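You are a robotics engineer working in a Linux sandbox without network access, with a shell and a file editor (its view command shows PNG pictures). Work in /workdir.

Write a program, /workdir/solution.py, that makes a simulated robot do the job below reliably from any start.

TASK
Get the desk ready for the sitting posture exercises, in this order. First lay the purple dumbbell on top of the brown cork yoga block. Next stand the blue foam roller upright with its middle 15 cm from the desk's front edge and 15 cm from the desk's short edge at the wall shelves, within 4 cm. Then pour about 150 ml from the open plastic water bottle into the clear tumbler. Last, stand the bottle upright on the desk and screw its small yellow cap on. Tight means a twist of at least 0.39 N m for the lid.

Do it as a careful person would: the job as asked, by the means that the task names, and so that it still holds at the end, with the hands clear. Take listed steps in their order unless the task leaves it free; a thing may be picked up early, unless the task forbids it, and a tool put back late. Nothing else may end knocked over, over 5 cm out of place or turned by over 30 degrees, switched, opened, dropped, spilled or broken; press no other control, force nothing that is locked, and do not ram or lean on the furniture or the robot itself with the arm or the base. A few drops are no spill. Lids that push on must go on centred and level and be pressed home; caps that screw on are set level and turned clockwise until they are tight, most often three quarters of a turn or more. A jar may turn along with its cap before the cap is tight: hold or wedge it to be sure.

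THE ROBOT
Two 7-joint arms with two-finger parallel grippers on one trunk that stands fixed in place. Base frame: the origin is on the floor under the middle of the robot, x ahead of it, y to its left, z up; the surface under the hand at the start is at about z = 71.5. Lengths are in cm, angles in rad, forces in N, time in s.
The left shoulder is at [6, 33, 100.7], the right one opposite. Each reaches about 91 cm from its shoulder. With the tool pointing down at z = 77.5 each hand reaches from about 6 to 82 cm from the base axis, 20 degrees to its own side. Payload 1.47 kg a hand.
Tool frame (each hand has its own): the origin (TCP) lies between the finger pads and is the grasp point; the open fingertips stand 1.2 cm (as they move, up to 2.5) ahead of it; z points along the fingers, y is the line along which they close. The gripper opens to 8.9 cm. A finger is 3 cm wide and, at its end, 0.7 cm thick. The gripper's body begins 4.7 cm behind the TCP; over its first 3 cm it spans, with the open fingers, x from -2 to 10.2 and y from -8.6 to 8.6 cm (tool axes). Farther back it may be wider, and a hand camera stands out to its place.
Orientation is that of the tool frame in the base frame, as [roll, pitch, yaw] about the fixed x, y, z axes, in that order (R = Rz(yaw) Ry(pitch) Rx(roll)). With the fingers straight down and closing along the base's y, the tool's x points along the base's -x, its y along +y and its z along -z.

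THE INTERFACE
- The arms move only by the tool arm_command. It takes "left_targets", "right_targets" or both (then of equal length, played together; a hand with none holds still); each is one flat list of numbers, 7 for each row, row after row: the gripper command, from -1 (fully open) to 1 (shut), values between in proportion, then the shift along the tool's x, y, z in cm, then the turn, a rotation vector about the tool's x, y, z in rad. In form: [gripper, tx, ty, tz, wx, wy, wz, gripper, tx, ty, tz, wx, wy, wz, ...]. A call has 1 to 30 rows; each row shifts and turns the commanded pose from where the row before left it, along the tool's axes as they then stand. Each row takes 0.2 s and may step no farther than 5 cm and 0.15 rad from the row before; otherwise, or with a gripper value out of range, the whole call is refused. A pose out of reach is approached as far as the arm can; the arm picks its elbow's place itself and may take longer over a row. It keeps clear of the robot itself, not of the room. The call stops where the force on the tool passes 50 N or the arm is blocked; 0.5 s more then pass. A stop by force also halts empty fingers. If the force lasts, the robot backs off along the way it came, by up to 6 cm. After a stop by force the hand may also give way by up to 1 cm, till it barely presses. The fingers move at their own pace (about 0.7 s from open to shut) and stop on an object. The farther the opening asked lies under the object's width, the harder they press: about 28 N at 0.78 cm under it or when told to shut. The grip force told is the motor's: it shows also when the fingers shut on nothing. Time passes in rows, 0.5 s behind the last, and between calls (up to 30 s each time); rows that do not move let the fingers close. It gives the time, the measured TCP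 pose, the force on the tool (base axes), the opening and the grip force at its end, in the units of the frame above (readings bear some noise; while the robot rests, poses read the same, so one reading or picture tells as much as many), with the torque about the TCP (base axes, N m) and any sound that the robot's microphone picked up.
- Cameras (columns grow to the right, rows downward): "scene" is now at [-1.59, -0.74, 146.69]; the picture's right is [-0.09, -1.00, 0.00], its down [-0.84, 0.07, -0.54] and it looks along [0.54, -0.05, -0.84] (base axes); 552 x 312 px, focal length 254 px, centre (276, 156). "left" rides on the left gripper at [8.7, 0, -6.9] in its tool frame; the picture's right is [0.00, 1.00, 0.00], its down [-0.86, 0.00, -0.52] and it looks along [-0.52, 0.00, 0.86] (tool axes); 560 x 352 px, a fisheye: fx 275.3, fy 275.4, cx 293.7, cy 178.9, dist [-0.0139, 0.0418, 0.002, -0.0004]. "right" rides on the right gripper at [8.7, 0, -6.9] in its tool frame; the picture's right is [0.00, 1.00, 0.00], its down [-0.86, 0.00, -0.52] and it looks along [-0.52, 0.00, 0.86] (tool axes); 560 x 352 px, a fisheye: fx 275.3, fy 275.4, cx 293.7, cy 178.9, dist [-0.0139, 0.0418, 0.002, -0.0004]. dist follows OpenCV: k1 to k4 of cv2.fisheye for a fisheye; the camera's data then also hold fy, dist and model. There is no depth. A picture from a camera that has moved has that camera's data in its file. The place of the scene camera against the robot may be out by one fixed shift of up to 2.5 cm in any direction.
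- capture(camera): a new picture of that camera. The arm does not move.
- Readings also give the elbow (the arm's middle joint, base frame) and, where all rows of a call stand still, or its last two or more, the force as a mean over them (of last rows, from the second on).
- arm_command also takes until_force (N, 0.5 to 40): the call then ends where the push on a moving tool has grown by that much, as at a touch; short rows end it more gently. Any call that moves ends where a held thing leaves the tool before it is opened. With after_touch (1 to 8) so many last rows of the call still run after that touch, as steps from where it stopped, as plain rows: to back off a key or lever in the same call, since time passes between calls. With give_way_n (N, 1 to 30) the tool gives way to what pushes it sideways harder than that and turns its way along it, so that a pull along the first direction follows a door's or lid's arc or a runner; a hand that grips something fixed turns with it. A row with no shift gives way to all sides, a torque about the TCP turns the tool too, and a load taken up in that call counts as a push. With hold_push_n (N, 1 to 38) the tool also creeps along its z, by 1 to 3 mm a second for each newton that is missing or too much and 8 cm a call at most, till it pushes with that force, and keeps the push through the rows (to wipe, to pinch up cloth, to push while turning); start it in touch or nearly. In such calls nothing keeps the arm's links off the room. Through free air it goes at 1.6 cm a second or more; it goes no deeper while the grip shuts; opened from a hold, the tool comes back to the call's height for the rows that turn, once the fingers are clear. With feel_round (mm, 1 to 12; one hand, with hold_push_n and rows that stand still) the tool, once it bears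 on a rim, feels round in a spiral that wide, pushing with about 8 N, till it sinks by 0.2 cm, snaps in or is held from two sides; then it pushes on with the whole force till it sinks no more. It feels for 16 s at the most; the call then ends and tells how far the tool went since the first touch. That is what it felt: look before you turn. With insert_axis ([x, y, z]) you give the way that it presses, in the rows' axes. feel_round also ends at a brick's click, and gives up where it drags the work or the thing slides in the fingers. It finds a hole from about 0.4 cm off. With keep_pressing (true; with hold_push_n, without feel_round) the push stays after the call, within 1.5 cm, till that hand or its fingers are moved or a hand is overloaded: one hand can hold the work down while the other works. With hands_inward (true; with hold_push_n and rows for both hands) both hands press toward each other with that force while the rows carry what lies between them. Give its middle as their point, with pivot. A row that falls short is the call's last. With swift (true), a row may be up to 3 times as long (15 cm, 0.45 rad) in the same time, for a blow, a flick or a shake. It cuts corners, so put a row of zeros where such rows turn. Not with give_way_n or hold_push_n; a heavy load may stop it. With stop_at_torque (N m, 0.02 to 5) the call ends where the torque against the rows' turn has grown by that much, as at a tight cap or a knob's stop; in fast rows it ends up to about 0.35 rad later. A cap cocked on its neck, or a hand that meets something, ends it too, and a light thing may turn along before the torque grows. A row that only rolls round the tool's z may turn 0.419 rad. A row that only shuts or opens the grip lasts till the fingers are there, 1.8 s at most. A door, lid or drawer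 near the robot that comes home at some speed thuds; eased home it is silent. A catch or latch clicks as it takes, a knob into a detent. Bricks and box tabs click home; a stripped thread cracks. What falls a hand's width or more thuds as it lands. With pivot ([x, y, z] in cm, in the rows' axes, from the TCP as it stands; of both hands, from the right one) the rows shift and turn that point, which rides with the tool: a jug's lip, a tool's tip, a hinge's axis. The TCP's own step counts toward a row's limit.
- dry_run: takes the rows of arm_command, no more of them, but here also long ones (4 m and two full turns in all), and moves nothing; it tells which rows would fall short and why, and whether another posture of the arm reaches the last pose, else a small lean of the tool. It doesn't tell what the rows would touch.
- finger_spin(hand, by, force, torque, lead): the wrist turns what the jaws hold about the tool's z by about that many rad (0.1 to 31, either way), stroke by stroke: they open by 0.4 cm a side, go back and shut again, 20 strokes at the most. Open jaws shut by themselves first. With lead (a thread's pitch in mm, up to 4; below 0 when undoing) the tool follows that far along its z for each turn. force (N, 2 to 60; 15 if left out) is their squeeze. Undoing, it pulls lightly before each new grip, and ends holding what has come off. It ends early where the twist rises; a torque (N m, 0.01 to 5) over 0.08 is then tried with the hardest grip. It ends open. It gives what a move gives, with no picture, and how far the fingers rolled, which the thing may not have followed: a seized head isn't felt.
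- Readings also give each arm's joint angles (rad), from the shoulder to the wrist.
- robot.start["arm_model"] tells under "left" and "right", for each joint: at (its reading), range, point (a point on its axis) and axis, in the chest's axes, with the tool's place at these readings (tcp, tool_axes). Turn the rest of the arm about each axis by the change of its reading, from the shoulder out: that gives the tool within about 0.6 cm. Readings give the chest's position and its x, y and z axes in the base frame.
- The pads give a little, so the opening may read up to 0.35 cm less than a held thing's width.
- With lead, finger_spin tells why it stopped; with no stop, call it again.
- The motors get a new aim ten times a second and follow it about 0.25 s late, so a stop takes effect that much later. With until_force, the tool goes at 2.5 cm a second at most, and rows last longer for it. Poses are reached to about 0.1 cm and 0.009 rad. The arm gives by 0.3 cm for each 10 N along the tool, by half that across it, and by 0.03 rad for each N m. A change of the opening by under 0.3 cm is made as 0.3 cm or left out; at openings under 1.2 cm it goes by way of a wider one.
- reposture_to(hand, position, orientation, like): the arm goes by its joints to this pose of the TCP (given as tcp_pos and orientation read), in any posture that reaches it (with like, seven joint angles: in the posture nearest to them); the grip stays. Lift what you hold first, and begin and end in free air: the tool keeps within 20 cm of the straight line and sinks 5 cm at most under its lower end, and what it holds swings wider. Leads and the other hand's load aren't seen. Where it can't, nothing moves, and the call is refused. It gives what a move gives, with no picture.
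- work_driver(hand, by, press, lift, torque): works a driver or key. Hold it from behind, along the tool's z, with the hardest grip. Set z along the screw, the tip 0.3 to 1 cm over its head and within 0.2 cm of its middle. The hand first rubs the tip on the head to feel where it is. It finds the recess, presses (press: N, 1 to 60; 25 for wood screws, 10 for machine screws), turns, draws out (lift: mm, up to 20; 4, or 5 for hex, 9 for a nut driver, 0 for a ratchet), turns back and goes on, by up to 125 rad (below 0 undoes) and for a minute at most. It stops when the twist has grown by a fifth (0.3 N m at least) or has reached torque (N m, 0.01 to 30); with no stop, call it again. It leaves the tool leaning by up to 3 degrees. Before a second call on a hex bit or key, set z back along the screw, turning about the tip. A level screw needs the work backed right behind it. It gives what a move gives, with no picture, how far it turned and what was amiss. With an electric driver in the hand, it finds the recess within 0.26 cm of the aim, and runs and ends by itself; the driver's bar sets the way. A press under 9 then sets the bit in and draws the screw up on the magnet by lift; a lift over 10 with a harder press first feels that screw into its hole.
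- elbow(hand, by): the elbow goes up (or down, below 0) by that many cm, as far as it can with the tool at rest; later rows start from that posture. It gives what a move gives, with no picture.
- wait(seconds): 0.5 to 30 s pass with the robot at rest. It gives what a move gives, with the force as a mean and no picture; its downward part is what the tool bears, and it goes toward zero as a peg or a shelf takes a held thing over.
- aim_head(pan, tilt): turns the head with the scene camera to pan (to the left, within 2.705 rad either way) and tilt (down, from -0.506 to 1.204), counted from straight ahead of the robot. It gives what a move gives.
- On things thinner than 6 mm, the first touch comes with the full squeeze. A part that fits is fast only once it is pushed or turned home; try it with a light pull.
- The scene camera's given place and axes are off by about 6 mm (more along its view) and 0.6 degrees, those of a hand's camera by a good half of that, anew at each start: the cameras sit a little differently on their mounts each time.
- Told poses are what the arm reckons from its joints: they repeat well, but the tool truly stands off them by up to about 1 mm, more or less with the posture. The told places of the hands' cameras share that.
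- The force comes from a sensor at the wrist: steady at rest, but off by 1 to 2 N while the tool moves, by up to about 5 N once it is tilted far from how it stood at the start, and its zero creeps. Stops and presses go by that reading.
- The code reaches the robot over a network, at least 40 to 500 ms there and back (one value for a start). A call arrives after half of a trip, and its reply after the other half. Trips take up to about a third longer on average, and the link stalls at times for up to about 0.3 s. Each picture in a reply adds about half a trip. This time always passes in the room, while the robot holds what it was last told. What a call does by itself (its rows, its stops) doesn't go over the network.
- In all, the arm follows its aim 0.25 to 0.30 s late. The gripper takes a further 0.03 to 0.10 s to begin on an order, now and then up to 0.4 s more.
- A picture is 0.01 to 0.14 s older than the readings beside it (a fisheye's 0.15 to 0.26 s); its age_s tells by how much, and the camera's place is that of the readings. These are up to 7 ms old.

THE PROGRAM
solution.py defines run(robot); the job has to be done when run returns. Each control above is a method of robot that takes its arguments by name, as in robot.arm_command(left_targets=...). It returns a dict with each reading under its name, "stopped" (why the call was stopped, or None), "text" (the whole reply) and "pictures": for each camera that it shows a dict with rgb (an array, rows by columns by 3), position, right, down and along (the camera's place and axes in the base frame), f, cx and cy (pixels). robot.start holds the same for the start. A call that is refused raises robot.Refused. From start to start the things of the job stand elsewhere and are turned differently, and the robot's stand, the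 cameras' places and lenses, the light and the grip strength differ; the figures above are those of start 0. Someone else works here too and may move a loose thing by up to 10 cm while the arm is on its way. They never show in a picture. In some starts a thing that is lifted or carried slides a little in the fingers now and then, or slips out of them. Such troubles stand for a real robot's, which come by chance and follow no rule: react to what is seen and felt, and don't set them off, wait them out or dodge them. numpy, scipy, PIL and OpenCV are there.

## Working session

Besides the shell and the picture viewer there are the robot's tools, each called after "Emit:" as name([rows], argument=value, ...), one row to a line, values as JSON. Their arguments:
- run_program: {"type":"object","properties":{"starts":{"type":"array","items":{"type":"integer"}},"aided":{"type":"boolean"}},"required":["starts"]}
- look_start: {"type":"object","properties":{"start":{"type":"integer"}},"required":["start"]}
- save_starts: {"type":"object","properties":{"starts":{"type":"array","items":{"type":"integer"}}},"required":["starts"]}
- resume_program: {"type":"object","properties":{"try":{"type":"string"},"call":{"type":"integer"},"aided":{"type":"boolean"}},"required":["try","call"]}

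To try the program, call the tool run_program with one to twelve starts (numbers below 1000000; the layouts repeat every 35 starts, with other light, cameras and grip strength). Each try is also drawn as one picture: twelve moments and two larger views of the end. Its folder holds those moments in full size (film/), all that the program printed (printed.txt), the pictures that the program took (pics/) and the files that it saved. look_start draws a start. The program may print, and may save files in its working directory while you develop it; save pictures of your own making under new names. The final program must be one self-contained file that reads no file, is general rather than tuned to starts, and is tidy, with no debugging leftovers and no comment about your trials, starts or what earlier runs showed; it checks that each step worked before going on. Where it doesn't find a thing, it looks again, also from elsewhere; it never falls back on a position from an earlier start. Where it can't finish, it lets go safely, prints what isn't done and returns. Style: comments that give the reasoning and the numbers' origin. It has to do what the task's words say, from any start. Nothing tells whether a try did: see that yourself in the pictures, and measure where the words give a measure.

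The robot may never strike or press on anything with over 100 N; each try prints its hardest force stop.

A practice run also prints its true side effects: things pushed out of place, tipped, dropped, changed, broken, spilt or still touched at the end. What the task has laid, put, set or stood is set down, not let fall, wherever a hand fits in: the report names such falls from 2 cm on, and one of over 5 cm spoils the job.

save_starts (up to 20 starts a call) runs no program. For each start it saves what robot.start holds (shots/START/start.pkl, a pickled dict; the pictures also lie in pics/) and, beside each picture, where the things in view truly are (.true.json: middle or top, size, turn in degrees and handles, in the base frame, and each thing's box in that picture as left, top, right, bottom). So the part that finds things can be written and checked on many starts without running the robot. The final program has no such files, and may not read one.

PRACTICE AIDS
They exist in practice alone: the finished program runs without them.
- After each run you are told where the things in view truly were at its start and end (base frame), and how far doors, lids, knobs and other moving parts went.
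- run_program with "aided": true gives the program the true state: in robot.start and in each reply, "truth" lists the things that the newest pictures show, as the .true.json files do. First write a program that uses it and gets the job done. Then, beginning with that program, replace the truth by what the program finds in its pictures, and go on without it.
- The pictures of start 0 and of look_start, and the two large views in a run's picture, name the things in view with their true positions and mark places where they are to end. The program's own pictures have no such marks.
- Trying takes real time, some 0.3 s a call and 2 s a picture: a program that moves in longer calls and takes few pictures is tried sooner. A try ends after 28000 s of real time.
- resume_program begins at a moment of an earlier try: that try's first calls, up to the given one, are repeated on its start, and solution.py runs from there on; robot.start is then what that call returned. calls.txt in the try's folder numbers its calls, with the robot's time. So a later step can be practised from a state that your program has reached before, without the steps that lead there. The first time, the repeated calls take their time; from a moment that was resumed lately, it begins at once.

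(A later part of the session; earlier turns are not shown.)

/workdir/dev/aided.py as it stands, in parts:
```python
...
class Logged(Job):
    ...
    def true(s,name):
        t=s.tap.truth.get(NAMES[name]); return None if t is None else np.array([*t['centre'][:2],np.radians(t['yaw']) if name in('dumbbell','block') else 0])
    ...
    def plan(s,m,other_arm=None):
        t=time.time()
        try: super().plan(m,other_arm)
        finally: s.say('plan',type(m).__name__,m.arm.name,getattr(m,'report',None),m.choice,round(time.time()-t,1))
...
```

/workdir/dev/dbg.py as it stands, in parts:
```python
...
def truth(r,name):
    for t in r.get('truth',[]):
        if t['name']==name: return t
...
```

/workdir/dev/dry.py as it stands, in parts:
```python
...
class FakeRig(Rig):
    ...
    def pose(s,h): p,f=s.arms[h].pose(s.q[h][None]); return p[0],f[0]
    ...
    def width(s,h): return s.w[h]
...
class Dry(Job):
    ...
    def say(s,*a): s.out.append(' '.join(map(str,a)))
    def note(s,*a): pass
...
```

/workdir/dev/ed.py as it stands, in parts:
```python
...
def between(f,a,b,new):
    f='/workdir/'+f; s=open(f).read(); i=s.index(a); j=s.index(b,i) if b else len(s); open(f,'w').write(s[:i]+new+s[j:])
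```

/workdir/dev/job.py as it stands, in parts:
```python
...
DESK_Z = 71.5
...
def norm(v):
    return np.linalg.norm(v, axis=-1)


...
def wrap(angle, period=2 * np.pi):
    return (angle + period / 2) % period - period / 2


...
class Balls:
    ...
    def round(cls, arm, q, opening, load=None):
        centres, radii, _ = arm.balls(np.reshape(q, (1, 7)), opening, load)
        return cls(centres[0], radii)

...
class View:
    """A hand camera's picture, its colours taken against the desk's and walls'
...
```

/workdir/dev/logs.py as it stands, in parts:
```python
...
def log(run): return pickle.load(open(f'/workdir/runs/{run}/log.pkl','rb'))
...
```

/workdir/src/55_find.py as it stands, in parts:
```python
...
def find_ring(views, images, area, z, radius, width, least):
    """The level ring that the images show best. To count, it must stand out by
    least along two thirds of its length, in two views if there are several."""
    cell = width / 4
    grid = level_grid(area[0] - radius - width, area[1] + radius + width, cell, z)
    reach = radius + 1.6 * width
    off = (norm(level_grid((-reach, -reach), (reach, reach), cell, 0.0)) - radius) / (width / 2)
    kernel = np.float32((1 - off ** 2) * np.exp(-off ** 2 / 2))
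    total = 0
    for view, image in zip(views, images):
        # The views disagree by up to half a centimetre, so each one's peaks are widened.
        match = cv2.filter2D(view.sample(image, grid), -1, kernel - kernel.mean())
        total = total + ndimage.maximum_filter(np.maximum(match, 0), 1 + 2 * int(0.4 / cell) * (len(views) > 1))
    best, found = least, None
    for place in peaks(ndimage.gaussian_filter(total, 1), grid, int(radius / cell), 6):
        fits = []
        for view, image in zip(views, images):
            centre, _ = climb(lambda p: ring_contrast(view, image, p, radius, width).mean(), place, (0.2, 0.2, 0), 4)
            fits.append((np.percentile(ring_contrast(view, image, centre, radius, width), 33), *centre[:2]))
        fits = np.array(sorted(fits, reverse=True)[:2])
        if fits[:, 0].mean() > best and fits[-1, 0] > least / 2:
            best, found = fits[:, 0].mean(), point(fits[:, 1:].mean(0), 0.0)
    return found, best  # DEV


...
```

```bash
cd /workdir; cat src/70_job.py
```

```text
# ----------------------------------------------------------------------------
# Working with two hands: one does the work, the other lends its camera.
# ----------------------------------------------------------------------------

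OTHER = {"left": "right", "right": "left"}


class Hands:
    def __init__(self, robot):
        self.rig, self.room = Rig(robot), Room()
        self.arms = self.rig.arms
        self.rng = np.random.default_rng(0)
        self.stale = set()       # things that have to be looked for
        self.held = {}           # hand: name of the thing between its fingers, and their opening round it

    # ---- Moving -------------------------------------------------------------

    def body(self, hand):
        return Balls.round(self.arms[hand], self.rig.joints(hand), self.rig.width(hand))

    def around(self, hand):
        return {**self.room.obstacles(), "other arm": self.body(OTHER[hand])}

    def around_parked(self, hand, *more):
        """The obstacles if the other arm gets out of the way as far as it can."""
        shoulder = self.arms[OTHER[hand]].shoulder
        fixed = Balls(np.float32([shoulder + z * UP for z in (-15, 0, 8)]), np.float32([9, 15, 14]))
        return {**self.room.obstacles(), "other arm": Balls.joined([fixed, *more])}

    def plan(self, motion, keep_clear=()):
        obstacles = self.around_parked(motion.hand, *keep_clear)
        for _ in range(3):
            motion.plan(self.rig.joints(motion.hand), obstacles, self.rng)
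            if motion.gap > motion.least_gap + 1.0:
                break
        if motion.gap < motion.least_gap:
            raise Again(f"no clear way for the {motion.hand} arm")
        return motion

    def adapt(self, motion, begin=None, keep=()):
        hand = motion.hand
        if not motion.adapt(self.rig.joints(hand), self.around(hand), self.rng, begin, keep):
            raise Again(f"no clear way on for the {hand} arm")

    def route(self, motion, other=None, direct=True):
        """To the motion's first posture; with other, once the other arm is at that one's."""
        hand, obstacles = motion.hand, self.around(motion.hand)
        if other:
            obstacles["other arm"] = Balls.round(other.arm, other.posture, FULL_OPENING)
        return joint_route(motion.arm, self.rig.joints(hand), motion.posture, self.rig.width(hand),
                           obstacles, self.rng, direct)

    def reach(self, motion, route=None):
        """Joint move to the posture in which the motion begins. The controller may refuse a route; then try another."""
        for attempt in range(4):
            route = route if route and not attempt else self.route(motion, direct=not attempt)
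            if route and self.rig.swing(motion.hand, route):
                return
        raise Again(f"no route for the {motion.hand} arm")

    def prepare(self, motions, points, during, **how):
        """Picks one of the motions together with a post for the other hand, from
        where that sees the points from that step on, and takes both arms there."""
        pairs = []
        for motion in motions:
            try:
                if motion.posture is None:
                    self.plan(motion)
                watch = Watch(self.arms[OTHER[motion.hand]], self.room, points, motion.swept(during), **how)
                pairs.append((motion, self.plan(watch, [motion.swept()])))
            except Again:
                continue
        for pair in sorted(pairs, key=lambda pair: pair[0].cost + 0.6 * pair[1].cost):
            for first, second in (pair, pair[::-1]):
                route = self.route(first)
                next_route = route and self.route(second, first)
                if next_route:
                    self.reach(first, route)
                    self.reach(second, next_route)
                    return pair[0]
        raise Again("no way for the arms past each other")

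    def go(self, motion, *names, **how):
        stopped = self.rig.glide(motion.hand, [motion.pose(name) for name in names], **how)
        if stopped:
            raise Again(stopped)

    # ---- Taking and leaving -------------------------------------------------

    def take(self, motion, name, widths):
        """Closes in on a thing, looking for it anew at each stage since someone
        may have moved it, and grips it. Gives the force on the unloaded hand."""
        hand = motion.hand
        self.rig.grip(hand, motion.opening)
        self.spot(name, hand)
        for _ in range(3):
            self.adapt(motion)
            self.go(motion, "hover", "near")
            if self.spot(name, hand) < 1.2:
                break
            self.rig.move(hand, self.rig.pose(hand)[0] + 12 * UP)
        else:
            raise Again(f"the {name} does not stay where it is seen")
        self.adapt(motion, "near", motion.in_hand)
        self.held[hand] = (name, motion.opening)
        self.go(motion, *motion.closing_in, step=2.5)
        # 5 N is well over the 1 to 2 N that the sensor is off while moving.
        self.go(motion, "grasp", step=1.0, until_force=5)
        unloaded = self.rig.weigh(hand)
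        if not widths[0] < self.rig.grip(hand, 0.0) < widths[1]:
            raise Again(f"the fingers did not close on the {name}")
        return unloaded

    def carry(self, motion, *names, step=2.5):
        hand = motion.hand
        before = self.rig.width(hand)
        self.go(motion, *names, step=step, spin=0.1)
        if abs(self.rig.width(hand) - before) > 0.7:
            raise Again(f"the {self.held[hand][0]} slipped")

    def check_weight(self, hand, unloaded, least):
        """A thing that slid down to the desk still fills the fingers; only its weight tells."""
        weight = unloaded - self.rig.weigh(hand)
        if weight < least:
            raise Again(f"the hand does not bear the {self.held[hand][0]}")
        return weight

    def lower(self, hand, z, force):
        """Down until the held thing touches, which is expected at TCP height z."""
        place = self.rig.pose(hand)[0]
        return self.rig.move(hand, point(place, z - 0.9), step=0.25, ease=False, until_force=force)

    def let_go(self, hand):
        """Opens the fingers and takes the hand up to free air."""
        name, opening = self.held.pop(hand)
        self.rig.grip(hand, opening)
        motion = BackOff(self.arms[hand], self.room, self.rig.pose(hand), opening, name)
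        if motion.adapt(self.rig.joints(hand), self.around(hand), self.rng):
            self.rig.glide(hand, [motion.pose("back"), motion.pose("away")], step=2.5)
        else:
            self.rig.shift(hand, -6 * self.rig.pose(hand)[1][:, 2], step=1.5)

    def free_hands(self):
        """After a failed attempt: whatever is still held is set down, not dropped."""
        for hand in sorted(self.held, reverse=True):
            if self.rig.asked[hand] == 0 and self.rig.width(hand) > 0.5:
                self.rig.move(hand, point(self.rig.pose(hand)[0], DESK_Z + 2), step=0.5, ease=False, until_force=4)
            self.let_go(hand)

    # ---- Looking ------------------------------------------------------------

    def look(self, hand):
        return View(self.rig.picture(hand), [self.body(hand), self.body(OTHER[hand])])

    def sight(self, name, views, near=None):
        """Notes where the views show the thing. Tells whether they do."""
        at = FINDERS[name](views, self.room, near)
        if at is not None:
            # Both ends of the dumbbell and the block look alike: keep the turn continuous.
            old = self.room.at.get(name, at)[2]
            self.room.at[name] = np.array([at[0], at[1], old + wrap(at[2] - old, np.pi)])
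        return at is not None

    def spot(self, name, hand):
        """A new look at a thing from where the hand is. Gives how far it is from where it was."""
        old = self.room.at[name]
        if not self.sight(name, [self.look(hand)], old):
            raise Again(f"the {name} is not in sight")
        change = self.room.at[name] - old
        return norm(change[:2]) + 5 * abs(change[2])

    def seek(self, name):
        """Looks for a thing from ever other places: first where it was, then all over the desk."""
        front, left = self.room.corner
        targets = [self.room.at[name][:2]] * 2 if name in self.room.at else []
        targets += [(front + behind, left - right) for behind, right in ((20, 55), (40, 15), (18, 85), (18, 25))] * 2
        views = []
        for target in targets:
            hand = "left" if target[1] > 0 else "right"
            watch = Watch(self.arms[hand], self.room, ring(point(target, DESK_Z + 5), 10, 6), self.body(OTHER[hand]),
                          (0.8, 1.4), (42, 60), [view.position for view in views])
            try:
                self.reach(self.plan(watch, [self.body(OTHER[hand])]))
            except Again:
                continue
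            views.append(self.look(hand))
            if self.sight(name, views[-2:]):
                self.stale.discard(name)
                return
        raise Trouble(f"the {name} is nowhere to be seen")

    def survey(self):
        """Both hands look the desk over, and end well apart."""
        views, turns = [], ["right", "left"]
        for hand in turns:
            motion = Survey(self.arms[hand], self.room)
            try:
                if not motion.adapt(self.rig.joints(hand), self.around(hand), self.rng):
                    self.reach(self.plan(motion, [self.body(OTHER[hand])]))
                for name in ("first", "second"):
                    self.go(motion, name)
                    views.append(self.look(hand))
            except Again:
                if len(turns) < 4:       # the other arm may be in the way: that one first
                    turns.append(hand)
        if self.room.corner is None:
            self.room.corner = self.find_corner(views)
        self.stale = {name for name in FINDERS if not self.sight(name, views)}

    def find_corner(self, views):
        for shift in ((0, 0, 0), (-5, 8, 0), (8, 0, 4), (0, -12, -4)):
            if any(shift):
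                self.rig.shift("left", np.array(shift))
                views = views + [self.look("left")]
            corner = find_desk_corner(views)
            if corner is not None:
                return corner
        raise Trouble("the desk's corner is not to be seen")


# ----------------------------------------------------------------------------
# The job.
# ----------------------------------------------------------------------------


def retained_ml(tilt):
    """Water that the bottle keeps at a tilt: what lies under its lip's level."""
    z = np.arange(0.05, BOTTLE_HEIGHT, 0.1)
    radius = np.interp(z, (0, 1.5, 12.8, 16, 19, BOTTLE_HEIGHT), (2.6, 3.15, 3.15, 2.25, 1.25, 1.1))
    s = np.clip(((BOTTLE_HEIGHT - z) / np.tan(tilt) - 1.1) / radius, -1, 1)
    return 0.1 * np.sum(radius ** 2 * (np.pi / 2 + np.arcsin(s) + s * np.sqrt(1 - s * s)))


def tilt_for(ml):
    tilts = np.linspace(Pour.steepest, 0.8, 80)
    return float(np.interp(ml, [retained_ml(tilt) for tilt in tilts], tilts))


class Job(Hands):
    def lay_dumbbell(self):
        room, block = self.room, self.room.solid("block")
        top = block.centre + [(x, y, BLOCK_SIZE[2] / 2) for x in (-10, 0, 10) for y in (-5.5, 5.5)] @ block.frame.T
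        motion = self.prepare([LayDumbbell(self.arms["left"], room)], top, "over", distance=(35, 70))
        self.spot("block", "right")
        unloaded = self.take(motion, "dumbbell", (2.3, 3.5))
        self.carry(motion, "up")
        self.check_weight("left", unloaded, 5.0)
        self.carry(motion, "via", "over")
        try:
            for _ in range(3):
                if self.spot("block", "right") < 1.0:
                    break
                self.adapt(motion, "over", motion.in_hand)
                self.carry(motion, "over")
        except Again:
            self.carry(motion, "via", "up")
            raise
        if not self.lower("left", motion.pose("down")[0][2], 6):
            raise Again("the dumbbell did not meet the block")
        room.at["dumbbell"], room.bell_floor = room.at["block"].copy(), DESK_Z + BLOCK_SIZE[2]
        self.let_go("left")
        self.spot("dumbbell", "left")
        if not self.dumbbell_is_on_block():
            raise Again("the dumbbell does not lie well on the block")

    def dumbbell_is_on_block(self):
        """The middles of both heads lie at least 1.5 cm inside the block's top."""
        at, block = self.room.at["dumbbell"], self.room.solid("block")
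        heads = point(at, 0.0) + np.outer((-1, 1), heading(at[2])) * (BELL_LENGTH - BELL_HEAD_LENGTH) / 2
        inside = block.half[:2] - np.abs((heads - block.centre) @ block.frame)[:, :2]
        return self.room.bell_floor > DESK_Z and inside.min() > 1.5

    def stand_roller(self):
        room = self.room
        over_goal = ring(point(room.roller_goal(), DESK_Z + ROLLER_HEIGHT + 4), 9, 6)
        motion = self.prepare([StandRoller(self.arms["left"], room)], over_goal, "over", slope=(0.1, 1.0), distance=(45, 85))
        unloaded = self.take(motion, "roller", (0.8, 2.4))
        self.carry(motion, "up", step=1.0)
        self.check_weight("left", unloaded, 1.5)
        self.carry(motion, "via", "over", step=1.5)
        if not self.lower("left", motion.pose("down")[0][2], 4):
            raise Again("the roller did not meet the desk")
        room.at["roller"] = point(room.roller_goal(), 0.0)
        self.let_go("left")
        self.spot("roller", "left")
        if self.roller_miss() > ROLLER_TOLERANCE - 1:
            raise Again("the roller is off its place")

    def roller_miss(self):
        return norm(self.room.at["roller"][:2] - self.room.roller_goal())

    def pour(self):
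        room = self.room
        glass = np.vstack([ring(point(room.at["tumbler"], DESK_Z + z), 3.5, 6) for z in (4, GLASS_HEIGHT)])
        motion = self.prepare([Pour(arm, room) for arm in self.arms.values()], glass, "beside",
                              slope=(0.45, 0.8), distance=(28, 50))
        self.spot("tumbler", OTHER[motion.hand])
        unloaded = self.take(motion, "bottle", (5.4, 6.8))
        self.carry(motion, "up", step=1.0)
        self.check_weight(motion.hand, unloaded, 0.9)
        for stage in ("via", "beside", "beside"):
            self.spot("tumbler", OTHER[motion.hand])
            self.adapt(motion, stage, motion.in_hand)
            self.carry(motion, stage, step=2.0)
        # The empty bottle weighs about 0.2 N, 100 ml of water 0.98 N.
        fill = (self.check_weight(motion.hand, unloaded, 0.9) - 0.2) / 0.0098
        self.tilt = 0.0
        try:
            self.meter(motion, fill)
        finally:
            self.tilt_to(motion, 0.0)
        self.stand_bottle(motion.hand)

    def tilt_to(self, motion, tilt, spin=0.07):
        count = int(abs(tilt - self.tilt) / 0.12) + 1
        poses = [motion.at_tilt(t) for t in np.linspace(self.tilt, tilt, count + 1)[1:]]
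        self.tilt = tilt
        return self.rig.glide(motion.hand, poses, step=2.0, spin=spin, ease=False)

    def poured(self, motion):
        return water_in_tumbler(self.look(OTHER[motion.hand]), self.room.at["tumbler"])

    def meter(self, motion, fill):
        """Tilts a little further whenever the water runs too slowly, and back
        once what has run and what is still to come make the amount."""
        # The weight tells the fill to 30 ml, so this tilt is short of the first drop.
        tilt, ml = tilt_for(fill + 45), self.poured(motion)
        for _ in range(4):
            if ml > POUR_ML - 10:
                return
            self.tilt_to(motion, tilt)
            flow, clock = 0.0, self.rig.now["clock"]
            for _ in range(45):
                before, ml = ml, max(ml, self.poured(motion))
                flow, clock = (ml - before) / (self.rig.now["clock"] - clock), self.rig.now["clock"]
                self.note(tilt, ml, flow)  # DEV
                if ml + POUR_LAG * flow > POUR_ML - 3:
                    break
                if flow < np.interp(POUR_ML - ml, (10, 60), (4, 16)):
                    tilt = min(tilt + np.interp(POUR_ML - ml, (10, 60), (0.008, 0.02)), motion.steepest)
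                self.tilt_to(motion, tilt)
            self.tilt_to(motion, tilt - 0.25)
            self.rig.weigh(motion.hand)
            ml = self.poured(motion)
            self.note(tilt, ml, None)  # DEV
            tilt -= 0.02
        raise Trouble(f"only {ml:.0f} ml came out of the bottle")

    def stand_bottle(self, hand):
        motion = StandBottle(self.arms[hand], self.room, self.rig.pose(hand))
        self.adapt(motion)
        self.carry(motion, "via", "over", step=2.0)
        if not self.lower(hand, motion.pose("down")[0][2], 3.5):
            raise Again("the bottle did not meet the desk")
        self.room.at["bottle"] = point(motion.spot(motion.named(motion.choice[None]))[0], 0.0)
        self.let_go(hand)

    def plan_hold_and_cap(self):
        """One hand keeps the bottle from turning, clear of the other one's way down to the cap."""
        column = Balls(np.float32([point(self.room.at["cap"], DESK_Z + z) for z in range(6, 40, 4)]), np.full(9, 7, np.float32))
        plans = []
        for hand in ("left", "right") * 3:
            hold, cap = HoldBottle(self.arms[hand], self.room), PutCapOn(self.arms[OTHER[hand]], self.room)
            hold.plan(self.rig.joints(hand), self.around_parked(hand, column), self.rng)
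            if hold.gap > hold.least_gap:
                holder = Balls.round(hold.arm, hold.last_posture(), 2 * BOTTLE_RADIUS)
                cap.plan(self.rig.joints(cap.hand), {**self.room.obstacles(), "other arm": holder}, self.rng)
                if min(hold.gap, cap.gap) > 0.6:
                    return hold, cap
                if cap.gap > cap.least_gap:
                    plans.append((hold, cap))
        if not plans:
            raise Again("the arms have no room to cap the bottle")
        return min(plans, key=lambda plan: plan[0].cost + plan[1].cost)

    def screw_cap_on(self):
        room, rig = self.room, self.rig
        hold, motion = self.plan_hold_and_cap()
        self.prepare([hold], ring(point(room.at["cap"], DESK_Z + 1), 3, 4), "grasp")
        self.take(hold, "bottle", (5.4, 6.8))
        self.reach(motion)
        self.take(motion, "cap", (2.6, 3.5))
        taken = self.cap_in_hand(motion.hand)
        self.carry(motion, "up")
        for _ in range(4):
            self.carry(motion, "over")
            if self.seat_cap(motion, taken):
                break
        else:
            raise Again("the cap does not go onto the neck")
        turned, tight = rig.screw(motion.hand, CAP_TORQUE)
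        print("screw", turned, tight)  # DEV
        room.at.pop("cap")
        self.let_go(motion.hand)
        self.let_go(hold.hand)

    def cap_in_hand(self, hand):
        return find_held_cap(self.look(hand), *self.rig.pose(hand))

    def seat_cap(self, motion, taken):
        """Sets the held cap on the neck. Tells whether it went down over the lip."""
        rig, hand = self.rig, motion.hand
        for _ in range(3):
            if self.spot("bottle", hand) < 0.8:
                break
            self.carry(motion, "over")
        held = self.cap_in_hand(hand)
        # The fingers centre the cap, so what shows of an offset along their line is the camera's error.
        seat, frame = motion.pose("down")
        seat = seat - held[0] * frame[:, 1] + (held[1] - taken[1]) * UP
        rig.move(hand, seat + 1.8 * UP, frame, step=1.5)
        self.lower(hand, seat[2], 4)
        print("seat", taken, held, rig.pose(hand)[0][2] - seat[2])  # DEV
        # On the lip it stands 0.65 cm higher than when it is seated.
        if rig.pose(hand)[0][2] > seat[2] + 0.3:
            rig.send(hand, [np.zeros(6)] * 3, hold_push_n=8, feel_round=6)
            print("felt", rig.pose(hand)[0][2] - seat[2], rig.now["stopped"])  # DEV
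        return rig.pose(hand)[0][2] < seat[2] + 0.3

    def attempt(self, step, needs):
        """Does a step, afresh after each mishap."""
        for _ in range(5):
            for name in self.stale.intersection(needs):
                self.seek(name)
            try:
                return step()
            except Again as mishap:
                print(f"{step.__name__}: {mishap}; trying again")
                self.free_hands()
                self.survey()
        raise Trouble("five attempts failed")


def run(robot, job=Job):
    job = job(robot)
    steps = [("the dumbbell is not on the block", job.lay_dumbbell, FINDERS),
             ("the roller is not in its place", job.stand_roller, ("roller",)),
             ("the water is not poured", job.pour, ("bottle", "tumbler", "cap")),
             ("the cap is not screwed on", job.screw_cap_on, ("bottle", "cap"))]
    try:
        job.survey()
        while steps:
            job.attempt(*steps[0][1:])
            steps.pop(0)
    except (Trouble, Again, robot.Refused) as trouble:
        job.free_hands()
        print(f"Stopped: {trouble}. Not done: " + "; ".join(step[0] for step in steps) + ".")
    else:
        print("The job is done.")
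```

```bash
cd /workdir; cat dev/aided.py dev/dry.py dev/logs.py dev/pt.py dev/build.py dev/ed.py; ls runs runs/014_start0 | head -80; ps aux | grep python | head
```

```text
"""Practice harness: logs every picture with the truth; optionally takes positions from the truth."""
import sys,pickle,time; sys.path.insert(0,'/workdir/dev')
import job as J; from job import *
np.set_printoptions(precision=2,suppress=True,linewidth=170)
NAMES={'dumbbell':'dumbbell','block':'yoga block','roller':'foam roller','bottle':'water bottle','tumbler':'tumbler','cap':'lid'}
class Tap:
    def __init__(s,robot): s._r=robot; s.truth={}; s.last={}; s.clock=0; s.note(robot.start)
    def note(s,r):
        if r.get('truth'): s.last={t['name']:t for t in r['truth']}; s.truth.update(s.last)
        s.clock=r.get('clock',s.clock)
    def __getattr__(s,k):
        v=getattr(s._r,k)
        if k in('start','Refused'): return v
        def f(**a):
            try: r=v(**a)
            except s._r.Refused as e: print('REFUSED',k,e); raise
            s.note(r)
            if r.get('stopped'): print(f'   [{s.clock:.0f}]',k,r['stopped'][:90])
            return r
        return f
class Logged(Job):
    def __init__(s,robot):
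        super().__init__(robot); s.tap=robot; s.log=[]; s.tag=''
    def say(s,*a): print(f'[{s.tap.clock:.0f}]',*a,flush=True)
    def true(s,name):
        t=s.tap.truth.get(NAMES[name]); return None if t is None else np.array([*t['centre'][:2],np.radians(t['yaw']) if name in('dumbbell','block') else 0])
    def look(s,hand):
        v=super().look(hand)
        v.rec=dict(i=len(s.log),hand=hand,pic=v.raw,truth=dict(s.tap.truth),seen=list(s.tap.last),clock=s.tap.clock,uses=[],tag=s.tag,bodies=[(b.centres,b.radii) for b in (s.body(hand),s.body(OTHER[hand]))],
                   poses={h:s.rig.pose(h) for h in OTHER},held=dict(s.held),at={k:x.copy() for k,x in s.room.at.items()},corner=s.room.corner,floor=s.room.bell_floor,tilt=getattr(s,'tilt',None))
        s.log.append(v.rec); return v
    def plan(s,m,other_arm=None):
        t=time.time()
        try: super().plan(m,other_arm)
        finally: s.say('plan',type(m).__name__,m.arm.name,getattr(m,'report',None),m.choice,round(time.time()-t,1))
    def adapt(s,m,begin=None,keep=()):
        old=m.choice; super().adapt(m,begin,keep)
        if old is None or np.abs(old-m.choice).max()>1e-9: s.say('adapt',type(m).__name__,begin,m.choice)
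    def check_weight(s,hand,unloaded,least):
        w=super().check_weight(hand,unloaded,least); s.say('weight',round(w,2),'width',s.rig.width(hand)); return w
    def lower(s,hand,z,force):
        r=super().lower(hand,z,force); s.say('lowered to',round(s.rig.pose(hand)[0][2]-z,2)); return r
    def attempt(s,step,needs):
        s.tag=step.__name__; s.say('==',s.tag); return super().attempt(step,needs)
class Aided(Logged):
    def sight(s,name,views,near=None):
        for v in views: v.rec['uses'].append(name)
        at=s.true(name)
        if at is None: s.say('no truth',name); return False
        if near is not None and norm(at[:2]-near[:2])>0.7: s.say('MOVED',name,near,at)
        old=s.room.at.get(name,at)[2]; s.room.at[name]=np.array([at[0],at[1],old+wrap(at[2]-old,np.pi)])
        if name=='dumbbell': s.room.bell_floor=DESK_Z+(7.5 if s.tap.truth['dumbbell']['centre'][2]>79 else 0)
        return True
    def find_corner(s,views):
        top=s.tap.truth['desk']['top']; return np.array((top[0]-42.5,top[1]+75))
    def cap_to_neck(s):
        v=s.look('right'); v.rec['uses'].append('neck'); d=s.true('bottle')-s.true('cap'); s.say('cap to neck',d); return d
    def meter(s,motion,fill):
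        s.say('fill',fill); s.tilt_to(motion,0.8); s.look('right').rec['uses'].append('mouth')
        t=tilt_for(fill+50); end=tilt_for(fill-170)
        while t<end:
            s.tilt_to(motion,t); s.look('right').rec['uses'].append('level'); t+=np.radians(1.3)
        s.say('tilt',np.degrees(t)); s.tilt_to(motion,0.8); s.rig.weigh('left'); s.look('right').rec['uses'].append('level')
_init=View.__init__
def _keep(v,p,b): _init(v,p,b); v.raw={k:x for k,x in p.items()}
View.__init__=_keep
def go(robot,cls):
    made=[]
    def make(r): made.append(cls(r)); return made[0]
    try: J.run(Tap(robot),make)
    finally: pickle.dump(made[0].log,open('log.pkl','wb'))
"""Offline run of the job's planning on a kinematic stand-in."""
import sys,time,traceback; sys.path.insert(0,'/workdir/dev')
import job as J; from job import *; from summ import *
np.set_printoptions(precision=2,suppress=True,linewidth=170)
from t5 import room_of
W={'dumbbell':2.88,'roller':2.09,'bottle':5.95,'cap':3.1}
class FakeRobot:
    class Refused(Exception): pass
    def __init__(s,start): s.start=start
class FakeRig(Rig):
    def __init__(s,robot,job):
        s.now=dict(robot.start); s.robot=robot; s.job=job
        s.arms={h:Arm(h,robot.start) for h in OTHER}; s.asked={h:8.9 for h in OTHER}; s.q={h:np.array(s.now[h+'_joint angles']) for h in OTHER}; s.w=dict(s.asked)
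    def pose(s,h): p,f=s.arms[h].pose(s.q[h][None]); return p[0],f[0]
    def joints(s,h): return s.q[h]
    def width(s,h): return s.w[h]
    def send(s,h,rows,**o):
        p,f=s.pose(h)
        for r in rows:
            r=np.array(r); p=p+f@r[:3]; f=f@turn(r[3:]); q,m=s.arms[h].follow(s.q[h][None],p[None],f[None],4); s.q[h]=q[0]
            if m[0]>0.2: s.job.say('SHORT',h,m); return 'short'
        s.now['clock']+=0.2*len(rows)+0.5
    def grip(s,h,o):
        s.asked[h]=o; s.w[h]=o if o else W[s.job.held[h][0]]; return s.w[h]
    def weigh(s,h): return 0
    def swing(s,h,route):
        s.job.travel+=sum(np.abs(b-a).max() for a,b in zip([s.q[h]]+route,route))
        s.q[h]=route[-1]; return True
    def screw(s,h,t): return 4.5,True
class Dry(Job):
    def __init__(s,robot,start,mover):
        super().__init__(robot); s.rig=FakeRig(robot,s); s.arms=s.rig.arms; s.true=room_of(start); s.out=[]; s.mover=mover; s.travel=0; s.seen={}; s.r2=np.random.default_rng(start)
    def say(s,*a): s.out.append(' '.join(map(str,a)))
    def note(s,*a): pass
    def look(s,h): return type('V',(),dict(position=s.rig.pose(h)[0]))
    def find_corner(s,v): return s.true.corner
    def sight(s,name,views,near=None):
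        s.seen[name]=s.seen.get(name,0)+1
        if name==s.mover and s.seen[name]==2+(s.r2.random()<0.5):
            for _ in range(200):
                at=s.room.at[name]+heading(s.r2.uniform(0,7))*s.r2.uniform(5,10); r={'roller':7,'block':10,'dumbbell':8,'bottle':3.2,'tumbler':4,'cap':1.6}[name]
                if at[0]>s.room.corner[0]+r and at[1]<s.room.corner[1]-r and all(o.distance(point(at,DESK_Z+1.))>r+1 for k,o in s.room.obstacles().items() if k not in(name,'desk')):
                    s.say('MOVED',name,at-s.room.at[name]); s.room.at[name]=at; s.mover=None; break
        if name not in s.room.at: s.room.at[name]=s.true.at[name]
        s.stale.discard(name)
        return True
    def check_weight(s,*a): return 3.2
    def lower(s,h,z,f): s.rig.move(h,point(s.rig.pose(h)[0],z)); return 'touch'
    def meter(s,m,fill): s.tilt_to(m,m.steepest)
    def cap_in_hand(s,h): return np.zeros(2)
    def __getattr__(s,k): raise AttributeError(k)
for name in ('plan','adapt'):
    def wrapit(name,f):
        def g(m,*a,**k):
            t=time.time(); ok=f(m,*a,**k)
            if (name=='plan' and not isinstance(m,(Survey))) or ok is False or isinstance(m,StandBottle): CUR.say(f'  {name} {type(m).__name__} {m.hand[0]} {ok} ({m.cost:.1f}, {m.gap:.1f})',m.choice,round(time.time()-t,1))
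            return ok
        return g
    setattr(Motion,name,wrapit(name,getattr(Motion,name)))
_jr=J.joint_route
def jr(arm,a,b,op,obs,rng,direct=True):
    r=_jr(arm,a,b,op,obs,rng,direct)
    if r is None and clearance(arm,b[None],op,obs)[0]>-1:
        CUR.say('NO ROUTE',arm.name,a,b,clearance(arm,np.array([a,b]),op,obs)); import pickle; pickle.dump((arm,a,b,op,obs),open(f'/workdir/tmp/route_{abs(hash(a.tobytes()))%10000}.pkl','wb'))
    return r
J.joint_route=jr
def one(a):
    global CUR
    start,mover=a; import io,contextlib; buf=io.StringIO(); t=time.time()
    CUR=Dry(FakeRobot(load(start)),start,mover)
    with contextlib.redirect_stdout(buf):
        try: J.run(CUR.rig.robot,lambda r:CUR)
        except Exception: print(traceback.format_exc())
    txt=[l for l in buf.getvalue().splitlines() if not l.startswith(('screw ','seat '))]
    return f'== {start} {mover} {time.time()-t:.0f}s travel {CUR.travel:.0f} bottle {CUR.room.at.get("bottle",np.zeros(3))[:2]}: '+' | '.join(txt)+'\n'+'\n'.join(CUR.out)
if __name__=='__main__':
    from multiprocessing import Pool
    S=[s for s in starts() if s<35] if sys.argv[1]=='all' else [int(x) for x in sys.argv[1].split(',')]
    movers=sys.argv[2].split(',') if len(sys.argv)>2 else [None]
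    with Pool(2) as p:
        for r in p.imap(one,[(s,movers[i%len(movers)]) for i,s in enumerate(S)]): print(r,flush=True)
import sys,pickle,glob; sys.path.insert(0,'/workdir/dev')
from job import *; from mont import mont
np.set_printoptions(precision=2,suppress=True,linewidth=170)
NAMES={'dumbbell':'dumbbell','block':'yoga block','roller':'foam roller','bottle':'water bottle','tumbler':'tumbler','cap':'lid'}
def log(run): return pickle.load(open(f'/workdir/runs/{run}/log.pkl','rb'))
def runs(pat='*'): return sorted(f.split('/')[-2] for f in glob.glob(f'/workdir/runs/{pat}/log.pkl'))
def view(rec):
    v=View(rec['pic'],[Balls(*b) for b in rec['bodies']]); v.rec=rec; v.rgb=rec['pic']['rgb']; return v
def true(rec,name):
    t=rec['truth'].get(NAMES[name]); return None if t is None else np.array([*t['centre'][:2],np.radians(t['yaw']) if name in('dumbbell','block') else 0])
if __name__=='__main__':
    L=log(sys.argv[1]); sel=eval(sys.argv[2]) if len(sys.argv)>2 else range(len(L)); sc=float(sys.argv[3]) if len(sys.argv)>3 else 0.6
    sel=[i for i in sel if i<len(L)]
    mont([L[i]['pic']['rgb'][...,::-1].copy() for i in sel],max(1,int(1700/(560*sc))),'/workdir/tmp/a.png',sc,[f"{i} {L[i]['hand'][0]} {','.join(L[i]['uses'])[:25]} t{L[i]['clock']:.0f}" for i in sel])
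"""Perception against the truth in logged runs: pt.py PATTERN [names]"""
from logs import *; import time
def room_for(rec,corner):
    r=Room(); r.corner=corner; r.at={k:v.copy() for k,v in rec['at'].items()}; r.bell_floor=rec['floor']; return r
def one(run,names):
    L=log(run); top=L[3]['truth']['desk']['top']; corner=np.array((top[0]-42.5,top[1]+75)); out=[]
    def test(n,views,room,near,tag):
        t=time.time(); at=FINDERS[n](views,room,near); q=None
        if isinstance(at,tuple): at,q=at
        tr=true(views[-1].rec,n)
        if tr is None: tr=next((true(x,n) for x in L if true(x,n) is not None),np.zeros(3))
        e=None if at is None else np.r_[at[:2]-tr[:2],np.degrees(wrap(at[2]-tr[2],np.pi))]
        out.append((n,tag,run,views[-1].rec['i'],e,q,time.time()-t)); return at
    V=[view(x) for x in L[:4]]
    if 'corner' in names:
        t=time.time(); c=find_desk_corner(V); out.append(('corner','survey',run,3,None if c is None else np.r_[c-corner,0],None,time.time()-t))
    room=Room(); room.corner=corner
    for n in FINDERS:
        if n in names:
            at=test(n,V,room,None,'survey')
        if true(L[3],n) is not None: room.at[n]=true(L[3],n)
    for rec in L[4:]:
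        for n in set(rec['uses'])&set(FINDERS)&set(names):
            test(n,[view(rec)],room_for(rec,corner),rec['at'].get(n),rec['tag'][:6]+' '+rec['hand'][0])
    return out
if __name__=='__main__':
    from multiprocessing import Pool
    names=sys.argv[2].split(',') if len(sys.argv)>2 and sys.argv[2]!='all' else ['corner',*FINDERS]
    cv2.setNumThreads(1)
    with Pool(2) as p: R=sum(p.starmap(one,[(r,names) for r in runs(sys.argv[1])]),[])
    for key in sorted({(r[0],r[1]) for r in R}):
        rs=[r for r in R if (r[0],r[1])==key]; ok=[r for r in rs if r[4] is not None]
        E=np.array([r[4] for r in ok]).reshape(-1,3); d=norm(E[:,:2]); qs=[r[5] for r in ok if r[5] is not None]
        print(key,len(rs),'none',len(rs)-len(ok),*(('med %.2f max %.2f yaw %.1f'%(np.median(d),d.max(),np.abs(E[:,2]).max()),) if len(ok) else ()),'q',np.percentile(qs,[0,10,50]) if qs else '','t %.1f'%max(r[6] for r in rs))
        for r in rs:
            if r[4] is None or norm(r[4][:2])>(1.0 if key[0]!='block' else 1.5) or abs(r[4][2])>6: print('      ',r[2],r[3],r[4],r[5])
import glob,sys
def build(skip=()):
    return '\n\n'.join(open(f).read() for f in sorted(glob.glob('/workdir/src/*.py')) if not any(k in f for k in skip))
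if __name__=='__main__':
    open(sys.argv[1] if len(sys.argv)>1 else '/workdir/dev/job.py','w').write(build())
def sub(f,a,b,n=1):
    f='/workdir/'+f; s=open(f).read(); assert s.count(a)==n,(f,a,s.count(a)); open(f,'w').write(s.replace(a,b))
def between(f,a,b,new):
    f='/workdir/'+f; s=open(f).read(); i=s.index(a); j=s.index(b,i) if b else len(s); open(f,'w').write(s[:i]+new+s[j:])
runs:
002_start1
004_start0
005_start0
006_start31
007_start31
008_start16
009_start16
010_start16
011_start16
012_start2
013_start2
014_start0
014_start3

runs/014_start0:
calls.txt
film
film.png
log.pkl
pics
printed.txt
solution.py
agent     3046  0.0  0.0   7696  3276 ?        S    06:54   0:00 timeout 1500 python3 dry.py all
agent     3173  0.0  0.0   4320  2628 ?        S    07:04   0:00 grep python
```

View /workdir/start0/pics/000_scene.png

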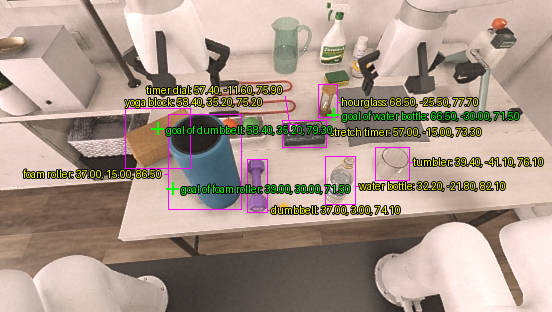

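```bash
cd /workdir; pkill -f dry.py; grep '^==' tmp/dry.txt | tail -8
python3 - <<'E'
import sys; sys.path.insert(0,'dev'); from ed import *
sub('src/55_find.py',"    return found, best  # DEV\n","    find_ring.best = best  # DEV\n    return found\n")
sub('dev/pt.py',"        if isinstance(at,tuple): at,q=at\n","        if n in('bottle','tumbler'): q=find_ring.best\n")
between('dev/aided.py','    def plan(s,m,other_arm=None):','_init=View.__init__','''    def note(s,tilt,ml,flow):
        lv=s.lastview.level; s.say('tilt %.1f ml %.0f'%(np.degrees(tilt),ml),'flow',None if flow is None else round(flow,1),'level',np.array(lv),'#',s.lastview.rec['i'])
    def poured(s,m):
        ml=super().poured(m); s.lastview.rec['uses'].append('level'); return ml
    def cap_in_hand(s,hand):
        try: return super().cap_in_hand(hand)
        finally: s.lastview.rec['uses'].append('held cap')
    def adapt(s,m,begin=None,keep=()):
        old=m.choice; super().adapt(m,begin,keep)
        if old is None or np.abs(old-m.choice).max()>1e-9: s.say('adapt',type(m).__name__,begin,m.choice)
    def prepare(s,*a,**k):
        m=super().prepare(*a,**k); s.say('prepared',type(m).__name__,m.hand,'cost %.1f gap %.1f'%(m.cost,m.gap),m.choice); return m
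    def take(s,m,name,widths):
        r=super().take(m,name,widths); s.say('took',name,'width',s.rig.width(m.hand),'unloaded',r); return r
    def check_weight(s,hand,unloaded,least):
        w=super().check_weight(hand,unloaded,least); s.say('weight',round(w,2),'width',s.rig.width(hand)); return w
    def lower(s,hand,z,force):
        r=super().lower(hand,z,force); s.say('lowered to',round(s.rig.pose(hand)[0][2]-z,2)); return r
    def attempt(s,step,needs):
        s.tag=step.__name__; s.say('==',s.tag); return super().attempt(step,needs)
    def sight(s,name,views,near=None):
        for v in views: v.rec['uses'].append(name)
        ok=super().sight(name,views,near); tr=s.true(name); ids=[v.rec['i'] for v in views]
        if tr is not None and near is not None and norm(tr[:2]-near[:2])>2: s.say('MOVED',name,near,tr)
        if not ok: s.say('NOT FOUND',name,ids); return s.net(name,tr)
        at=s.room.at[name]
        if tr is not None:
            e=np.r_[at[:2]-tr[:2],np.degrees(wrap(at[2]-tr[2],np.pi))]
            if norm(e[:2])>(1.5 if name=='block' else 1.0) or abs(e[2])>8: s.say('WRONG',name,ids,e); s.net(name,tr)
        elif near is None or norm(at[:2]-near[:2])>1.0: s.say('saw',name,at,ids)
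        return ok
    def net(s,name,tr): return False
class Aided(Logged):
    """The truth steps in only where perception fails."""
    def net(s,name,at):
        if at is None: s.say('no truth',name); return False
        old=s.room.at.get(name,at)[2]; s.room.at[name]=np.array([at[0],at[1],old+wrap(at[2]-old,np.pi)])
        if name=='dumbbell': s.room.bell_floor=DESK_Z+(7.5 if s.tap.truth['dumbbell']['centre'][2]>79 else 0)
        return True
''')
sub('dev/aided.py',"        s.log.append(v.rec); return v","        s.log.append(v.rec); s.lastview=v; return v")
E
python3 dev/build.py; cat solution.py; cd dev; python3 -c "import aided"
```

```text
== 23 None 40s travel 21 bottle [ 41.39 -12.5 ]: The job is done.
== 24 None 40s travel 17 bottle [ 51.89 -15.27]: The job is done.
== 25 None 44s travel 20 bottle [ 46.46 -17.94]: The job is done.
== 26 None 42s travel 16 bottle [ 47.32 -20.21]: The job is done.
== 27 None 44s travel 19 bottle [ 41.78 -17.49]: The job is done.
== 28 None 46s travel 14 bottle [ 42.75 -10.78]: The job is done.
== 29 None 49s travel 14 bottle [ 51.01 -18.07]: The job is done.
== 30 None 40s travel 15 bottle [ 44.79 -18.05]: The job is done.
import sys; sys.path.insert(0,'/workdir/dev')
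import aided
def run(robot): aided.go(robot,aided.Aided)
```

Emit:
run_program(starts=[0,3], aided=true)

```text
start 0: the program crashed; ended at 249 s after 134 calls; force stops 0; side effects: water bottle is still touched; picture: runs/015_start0/film.png
truly, at the start (base frame, cm): dumbbell middle [37.0, 3.0, 74.1], turned 0.0 degrees; yoga block middle [58.4, 35.2, 75.2], turned -59.0 degrees; foam roller middle [37.0, 15.0, 86.5], turned -90.0 degrees; desk top [66.5, -30.0, 71.5], turned -90.0 degrees; water bottle middle [32.2, -21.8, 82.1], turned -127.0 degrees; tumbler middle [39.4, -41.1, 76.1], turned -98.0 degrees; start key middle [55.7, -19.5, 75.1], slid to -0.0 (shut 0.0, open 0.2); timer dial middle [57.4, -11.6, 75.9], turned to 0.0 degrees (shut 0.0, open 270.0); stretch timer middle [57.0, -15.0, 73.3], turned -90.0 degrees; hourglass middle [68.5, -25.5, 77.7], turned -90.0 degrees
truly, at the end (base frame, cm): dumbbell middle [58.6, 35.5, 81.6], turned 116.0 degrees; yoga block middle [58.4, 35.2, 75.2], turned -59.0 degrees; foam roller middle [38.7, 30.5, 86.5], turned -66.0 degrees; desk top [66.5, -30.0, 71.5], turned -90.0 degrees; water bottle middle [28.5, -36.2, 85.1], turned -87.0 degrees; tumbler middle [39.4, -41.1, 76.1], turned -98.0 degrees; start key middle [55.7, -19.5, 75.1], slid to -0.0 (shut 0.0, open 0.2); lid middle [29.0, -5.0, 72.1], turned -90.0 degrees; stretch timer middle [57.0, -15.0, 73.3], turned -90.0 degrees; face cloth middle [66.1, -47.1, 71.8], its own corners [[50.6, -31.3, 71.8], [50.3, -61.5, 71.8], [80.7, -62.3, 71.8], [80.9, -32.1, 71.8]], 100% lying open; left pedal middle [67.0, -73.8, 89.6], turned to -0.0 degrees (shut 0.0, open 360.0); timer dial middle [57.4, -11.6, 75.9],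 turned to 0.0 degrees (shut 0.0, open 270.0); hourglass middle [68.5, -25.5, 77.7], turned -90.0 degrees
truly, parts that move: start key slides from 0 (shut) to 2 (open) mm: -0 at the start, -0 to -0 on the way, -0 at the end; timer dial turns from 0 (shut) to 270 (open) degrees: 0 at the start, 0 to 0 on the way, 0 at the end; spray bottle trigger turns from 0 (shut) to 20 (open) degrees: -0 at the start, -0 to -0 on the way, -0 at the end; left pedal turns from 0 (shut) to 360 (open) degrees: -0 at the start, -0 to -0 on the way, -0 at the end
]
[79] took dumbbell width 2.88 unloaded 0.44
[82] weight 10.38 width 2.88
   [91] arm_command stopped in row 15 (left hand): the force on the tool changed by as much as was asked; the 
[91] lowered to 0.55
[96] == stand_roller
[111] prepared StandRoller left cost 1.1 gap 2.5 [-0.27 -0.41 -0.03 -0.36  1.47  0.03  0.  ]
[112] NOT FOUND roller [17]
[121] took roller width 1.73 unloaded 0.25
[123] weight 6.22 width 1.73
   [128] arm_command stopped in row 3 (left hand): the force on the tool changed by as much as was asked; the c
[128] lowered to 2.61
[132] MOVED roller [38.72 30.09  0.  ] [39.9 22.5  0. ]
[132] NOT FOUND roller [19]
stand_roller: the roller is off its place; trying again
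[155] NOT FOUND block [20, 21, 22, 23]
[155] NOT FOUND cap [20, 21, 22, 23]
[169] prepared StandRoller left cost 0.5 gap 2.5 [ 1.75  0.1   0.06 -0.67 -0.23 -0.01  0.02]
[179] took roller width 1.94 unloaded 0.16
[181] weight 6.2 width 1.91
   [186] arm_command stopped in row 12 (left hand): the force on the tool changed by as much as was asked; the 
[186] lowered to 0.12
[191] == pour
[218] prepared Pour left cost 4.3 gap 1.7 [-1.27  0.44  0.64  1.41 -2.05  0.94]
[229] took bottle width 5.9 unloaded 0.34
[232] weight 2.96 width 5.9
[238] weight 3.1 width 5.9
Traceback (most recent call last):
  File "solution.py", line 3, in run
    def run(robot): aided.go(robot,aided.Aided)
                    ~~~~~~~~^^^^^^^^^^^^^^^^^^^
  File "/workdir/dev/aided.py", line 77, in go
    try: J.run(Tap(robot),make)
         ~~~~~^^^^^^^^^^^^^^^^^
  File "/workdir/dev/job.py", line 1803, in run
    job.attempt(*steps[0][1:])
    ~~~~~~~~~~~^^^^^^^^^^^^^^^
  File "/workdir/dev/aided.py", line 51, in attempt
    s.tag=step.__name__; s.say('==',s.tag); return super().attempt(step,needs)
                                                   ~~~~~~~~~~~~~~~^^^^^^^^^^^^
  File "/workdir/dev/job.py", line 1786, in attempt
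    return step()
  File "/workdir/dev/job.py", line 1669, in pour
    self.meter(motion, fill)
    ~~~~~~~~~~^^^^^^^^^^^^^^
  File "/workdir/dev/job.py", line 1695, in meter
    flow, clock = (ml - before) / (self.rig.now["clock"] - clock), self.rig.now["clock"]
                  ~~~~~~~~~~~~~~^~~~~~~~~~~~~~~~~~~~~~~~~~~~~~~~~
ZeroDivisionError: float division by zero

start 3: the program crashed; ended at 163 s after 74 calls; force stops 0; side effects: water bottle is still touched; picture: runs/015_start3/film.png
truly, at the start (base frame, cm): dumbbell middle [37.0, -2.0, 74.1], turned 0.0 degrees; yoga block middle [54.7, 27.8, 75.2], turned 94.0 degrees; foam roller middle [37.0, 10.0, 86.5], turned -90.0 degrees; desk top [66.5, -35.0, 71.5], turned -90.0 degrees; water bottle middle [44.3, -10.6, 82.1], turned -80.0 degrees; tumbler middle [45.4, -27.9, 76.1], turned -95.0 degrees; lid middle [29.0, -10.0, 72.1], turned -90.0 degrees
truly, at the end (base frame, cm): dumbbell middle [54.8, 27.6, 81.6], turned 94.0 degrees; yoga block middle [54.7, 27.8, 75.2], turned 94.0 degrees; foam roller middle [39.0, 25.3, 86.5], turned -88.0 degrees; desk top [66.5, -35.0, 71.5], turned -90.0 degrees; water bottle middle [33.9, -25.4, 85.1], turned -130.0 degrees; tumbler middle [45.4, -27.9, 76.1], turned -95.0 degrees; timer dial middle [57.5, -16.5, 75.9], turned to 0.0 degrees (shut 0.0, open 270.0); lid middle [29.0, -10.0, 72.1], turned -90.0 degrees; stretch timer middle [57.0, -20.0, 73.3], turned -90.0 degrees; start key middle [55.7, -24.5, 75.1], slid to -0.0 (shut 0.0, open 0.2); massage ball middle [61.0, -1.0, 75.2], turned -90.0 degrees; hourglass middle [68.5, -30.5, 77.7], turned -90.0 degrees; ball tray middle [61.0, 3.0, 73.0], turned -90.0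 degrees; massage ball middle [61.0, 7.0, 75.2], turned -90.0 degrees; resistance tube middle [78.8, -4.3, 72.1]; resistance tube grip middle [69.8, 9.6, 72.8], turned -90.0 degrees
truly, parts that move: timer dial turns from 0 (shut) to 270 (open) degrees: 0 at the start, 0 to 0 on the way, 0 at the end; start key slides from 0 (shut) to 2 (open) mm: -0 at the start, -0 to -0 on the way, -0 at the end
[10] NOT FOUND cap [0, 1, 2, 3]
[10] == lay_dumbbell
[28] prepared LayDumbbell left cost 10.5 gap 0.4 [  0.02  -0.34   0.35   0.81   0.02   3.1  -12.14  13.73]
[28] WRONG block [4] [-0.52  2.    0.58]
[30] adapt LayDumbbell None [  0.01  -0.36   0.42   1.13   0.08   3.39 -11.31  11.9 ]
[33] NOT FOUND dumbbell [6]
[33] adapt LayDumbbell near [  0.01  -0.36   0.42   1.17   0.     3.61 -10.57  11.8 ]
[41] took dumbbell width 2.87 unloaded -0.29
[44] weight 9.87 width 2.87
[50] WRONG block [7] [-0.56  2.09  0.44]
   [54] arm_command stopped in row 17 (left hand): the force on the tool changed by as much as was asked; the 
[54] lowered to 0.07
[60] == stand_roller
[75] prepared StandRoller left cost 1.1 gap 2.5 [ 0.72 -0.57  0.04  0.51 -0.59  0.01 -0.  ]
[86] took roller width 1.85 unloaded -0.23
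[88] weight 6.11 width 1.85
   [95] arm_command stopped in row 12 (left hand): the force on the tool changed by as much as was asked; the 
[95] lowered to 0.09
[100] NOT FOUND roller [11]
[100] == pour
[125] prepared Pour right cost 2.6 gap 2.0 [-1.2   0.47 -0.83  1.33 -2.12 -3.02]
[140] took bottle width 5.87 unloaded 1.26
[143] weight 3.76 width 5.87
[151] weight 3.63 width 5.87
Traceback (most recent call last):
  File "solution.py", line 3, in run
    def run(robot): aided.go(robot,aided.Aided)
                    ~~~~~~~~^^^^^^^^^^^^^^^^^^^
  File "/workdir/dev/aided.py", line 77, in go
    try: J.run(Tap(robot),make)
         ~~~~~^^^^^^^^^^^^^^^^^
  File "/workdir/dev/job.py", line 1803, in run
    job.attempt(*steps[0][1:])
    ~~~~~~~~~~~^^^^^^^^^^^^^^^
  File "/workdir/dev/aided.py", line 51, in attempt
    s.tag=step.__name__; s.say('==',s.tag); return super().attempt(step,needs)
                                                   ~~~~~~~~~~~~~~~^^^^^^^^^^^^
  File "/workdir/dev/job.py", line 1786, in attempt
    return step()
  File "/workdir/dev/job.py", line 1669, in pour
    self.meter(motion, fill)
    ~~~~~~~~~~^^^^^^^^^^^^^^
  File "/workdir/dev/job.py", line 1695, in meter
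    flow, clock = (ml - before) / (self.rig.now["clock"] - clock), self.rig.now["clock"]
                  ~~~~~~~~~~~~~~^~~~~~~~~~~~~~~~~~~~~~~~~~~~~~~~~
ZeroDivisionError: float division by zero
```

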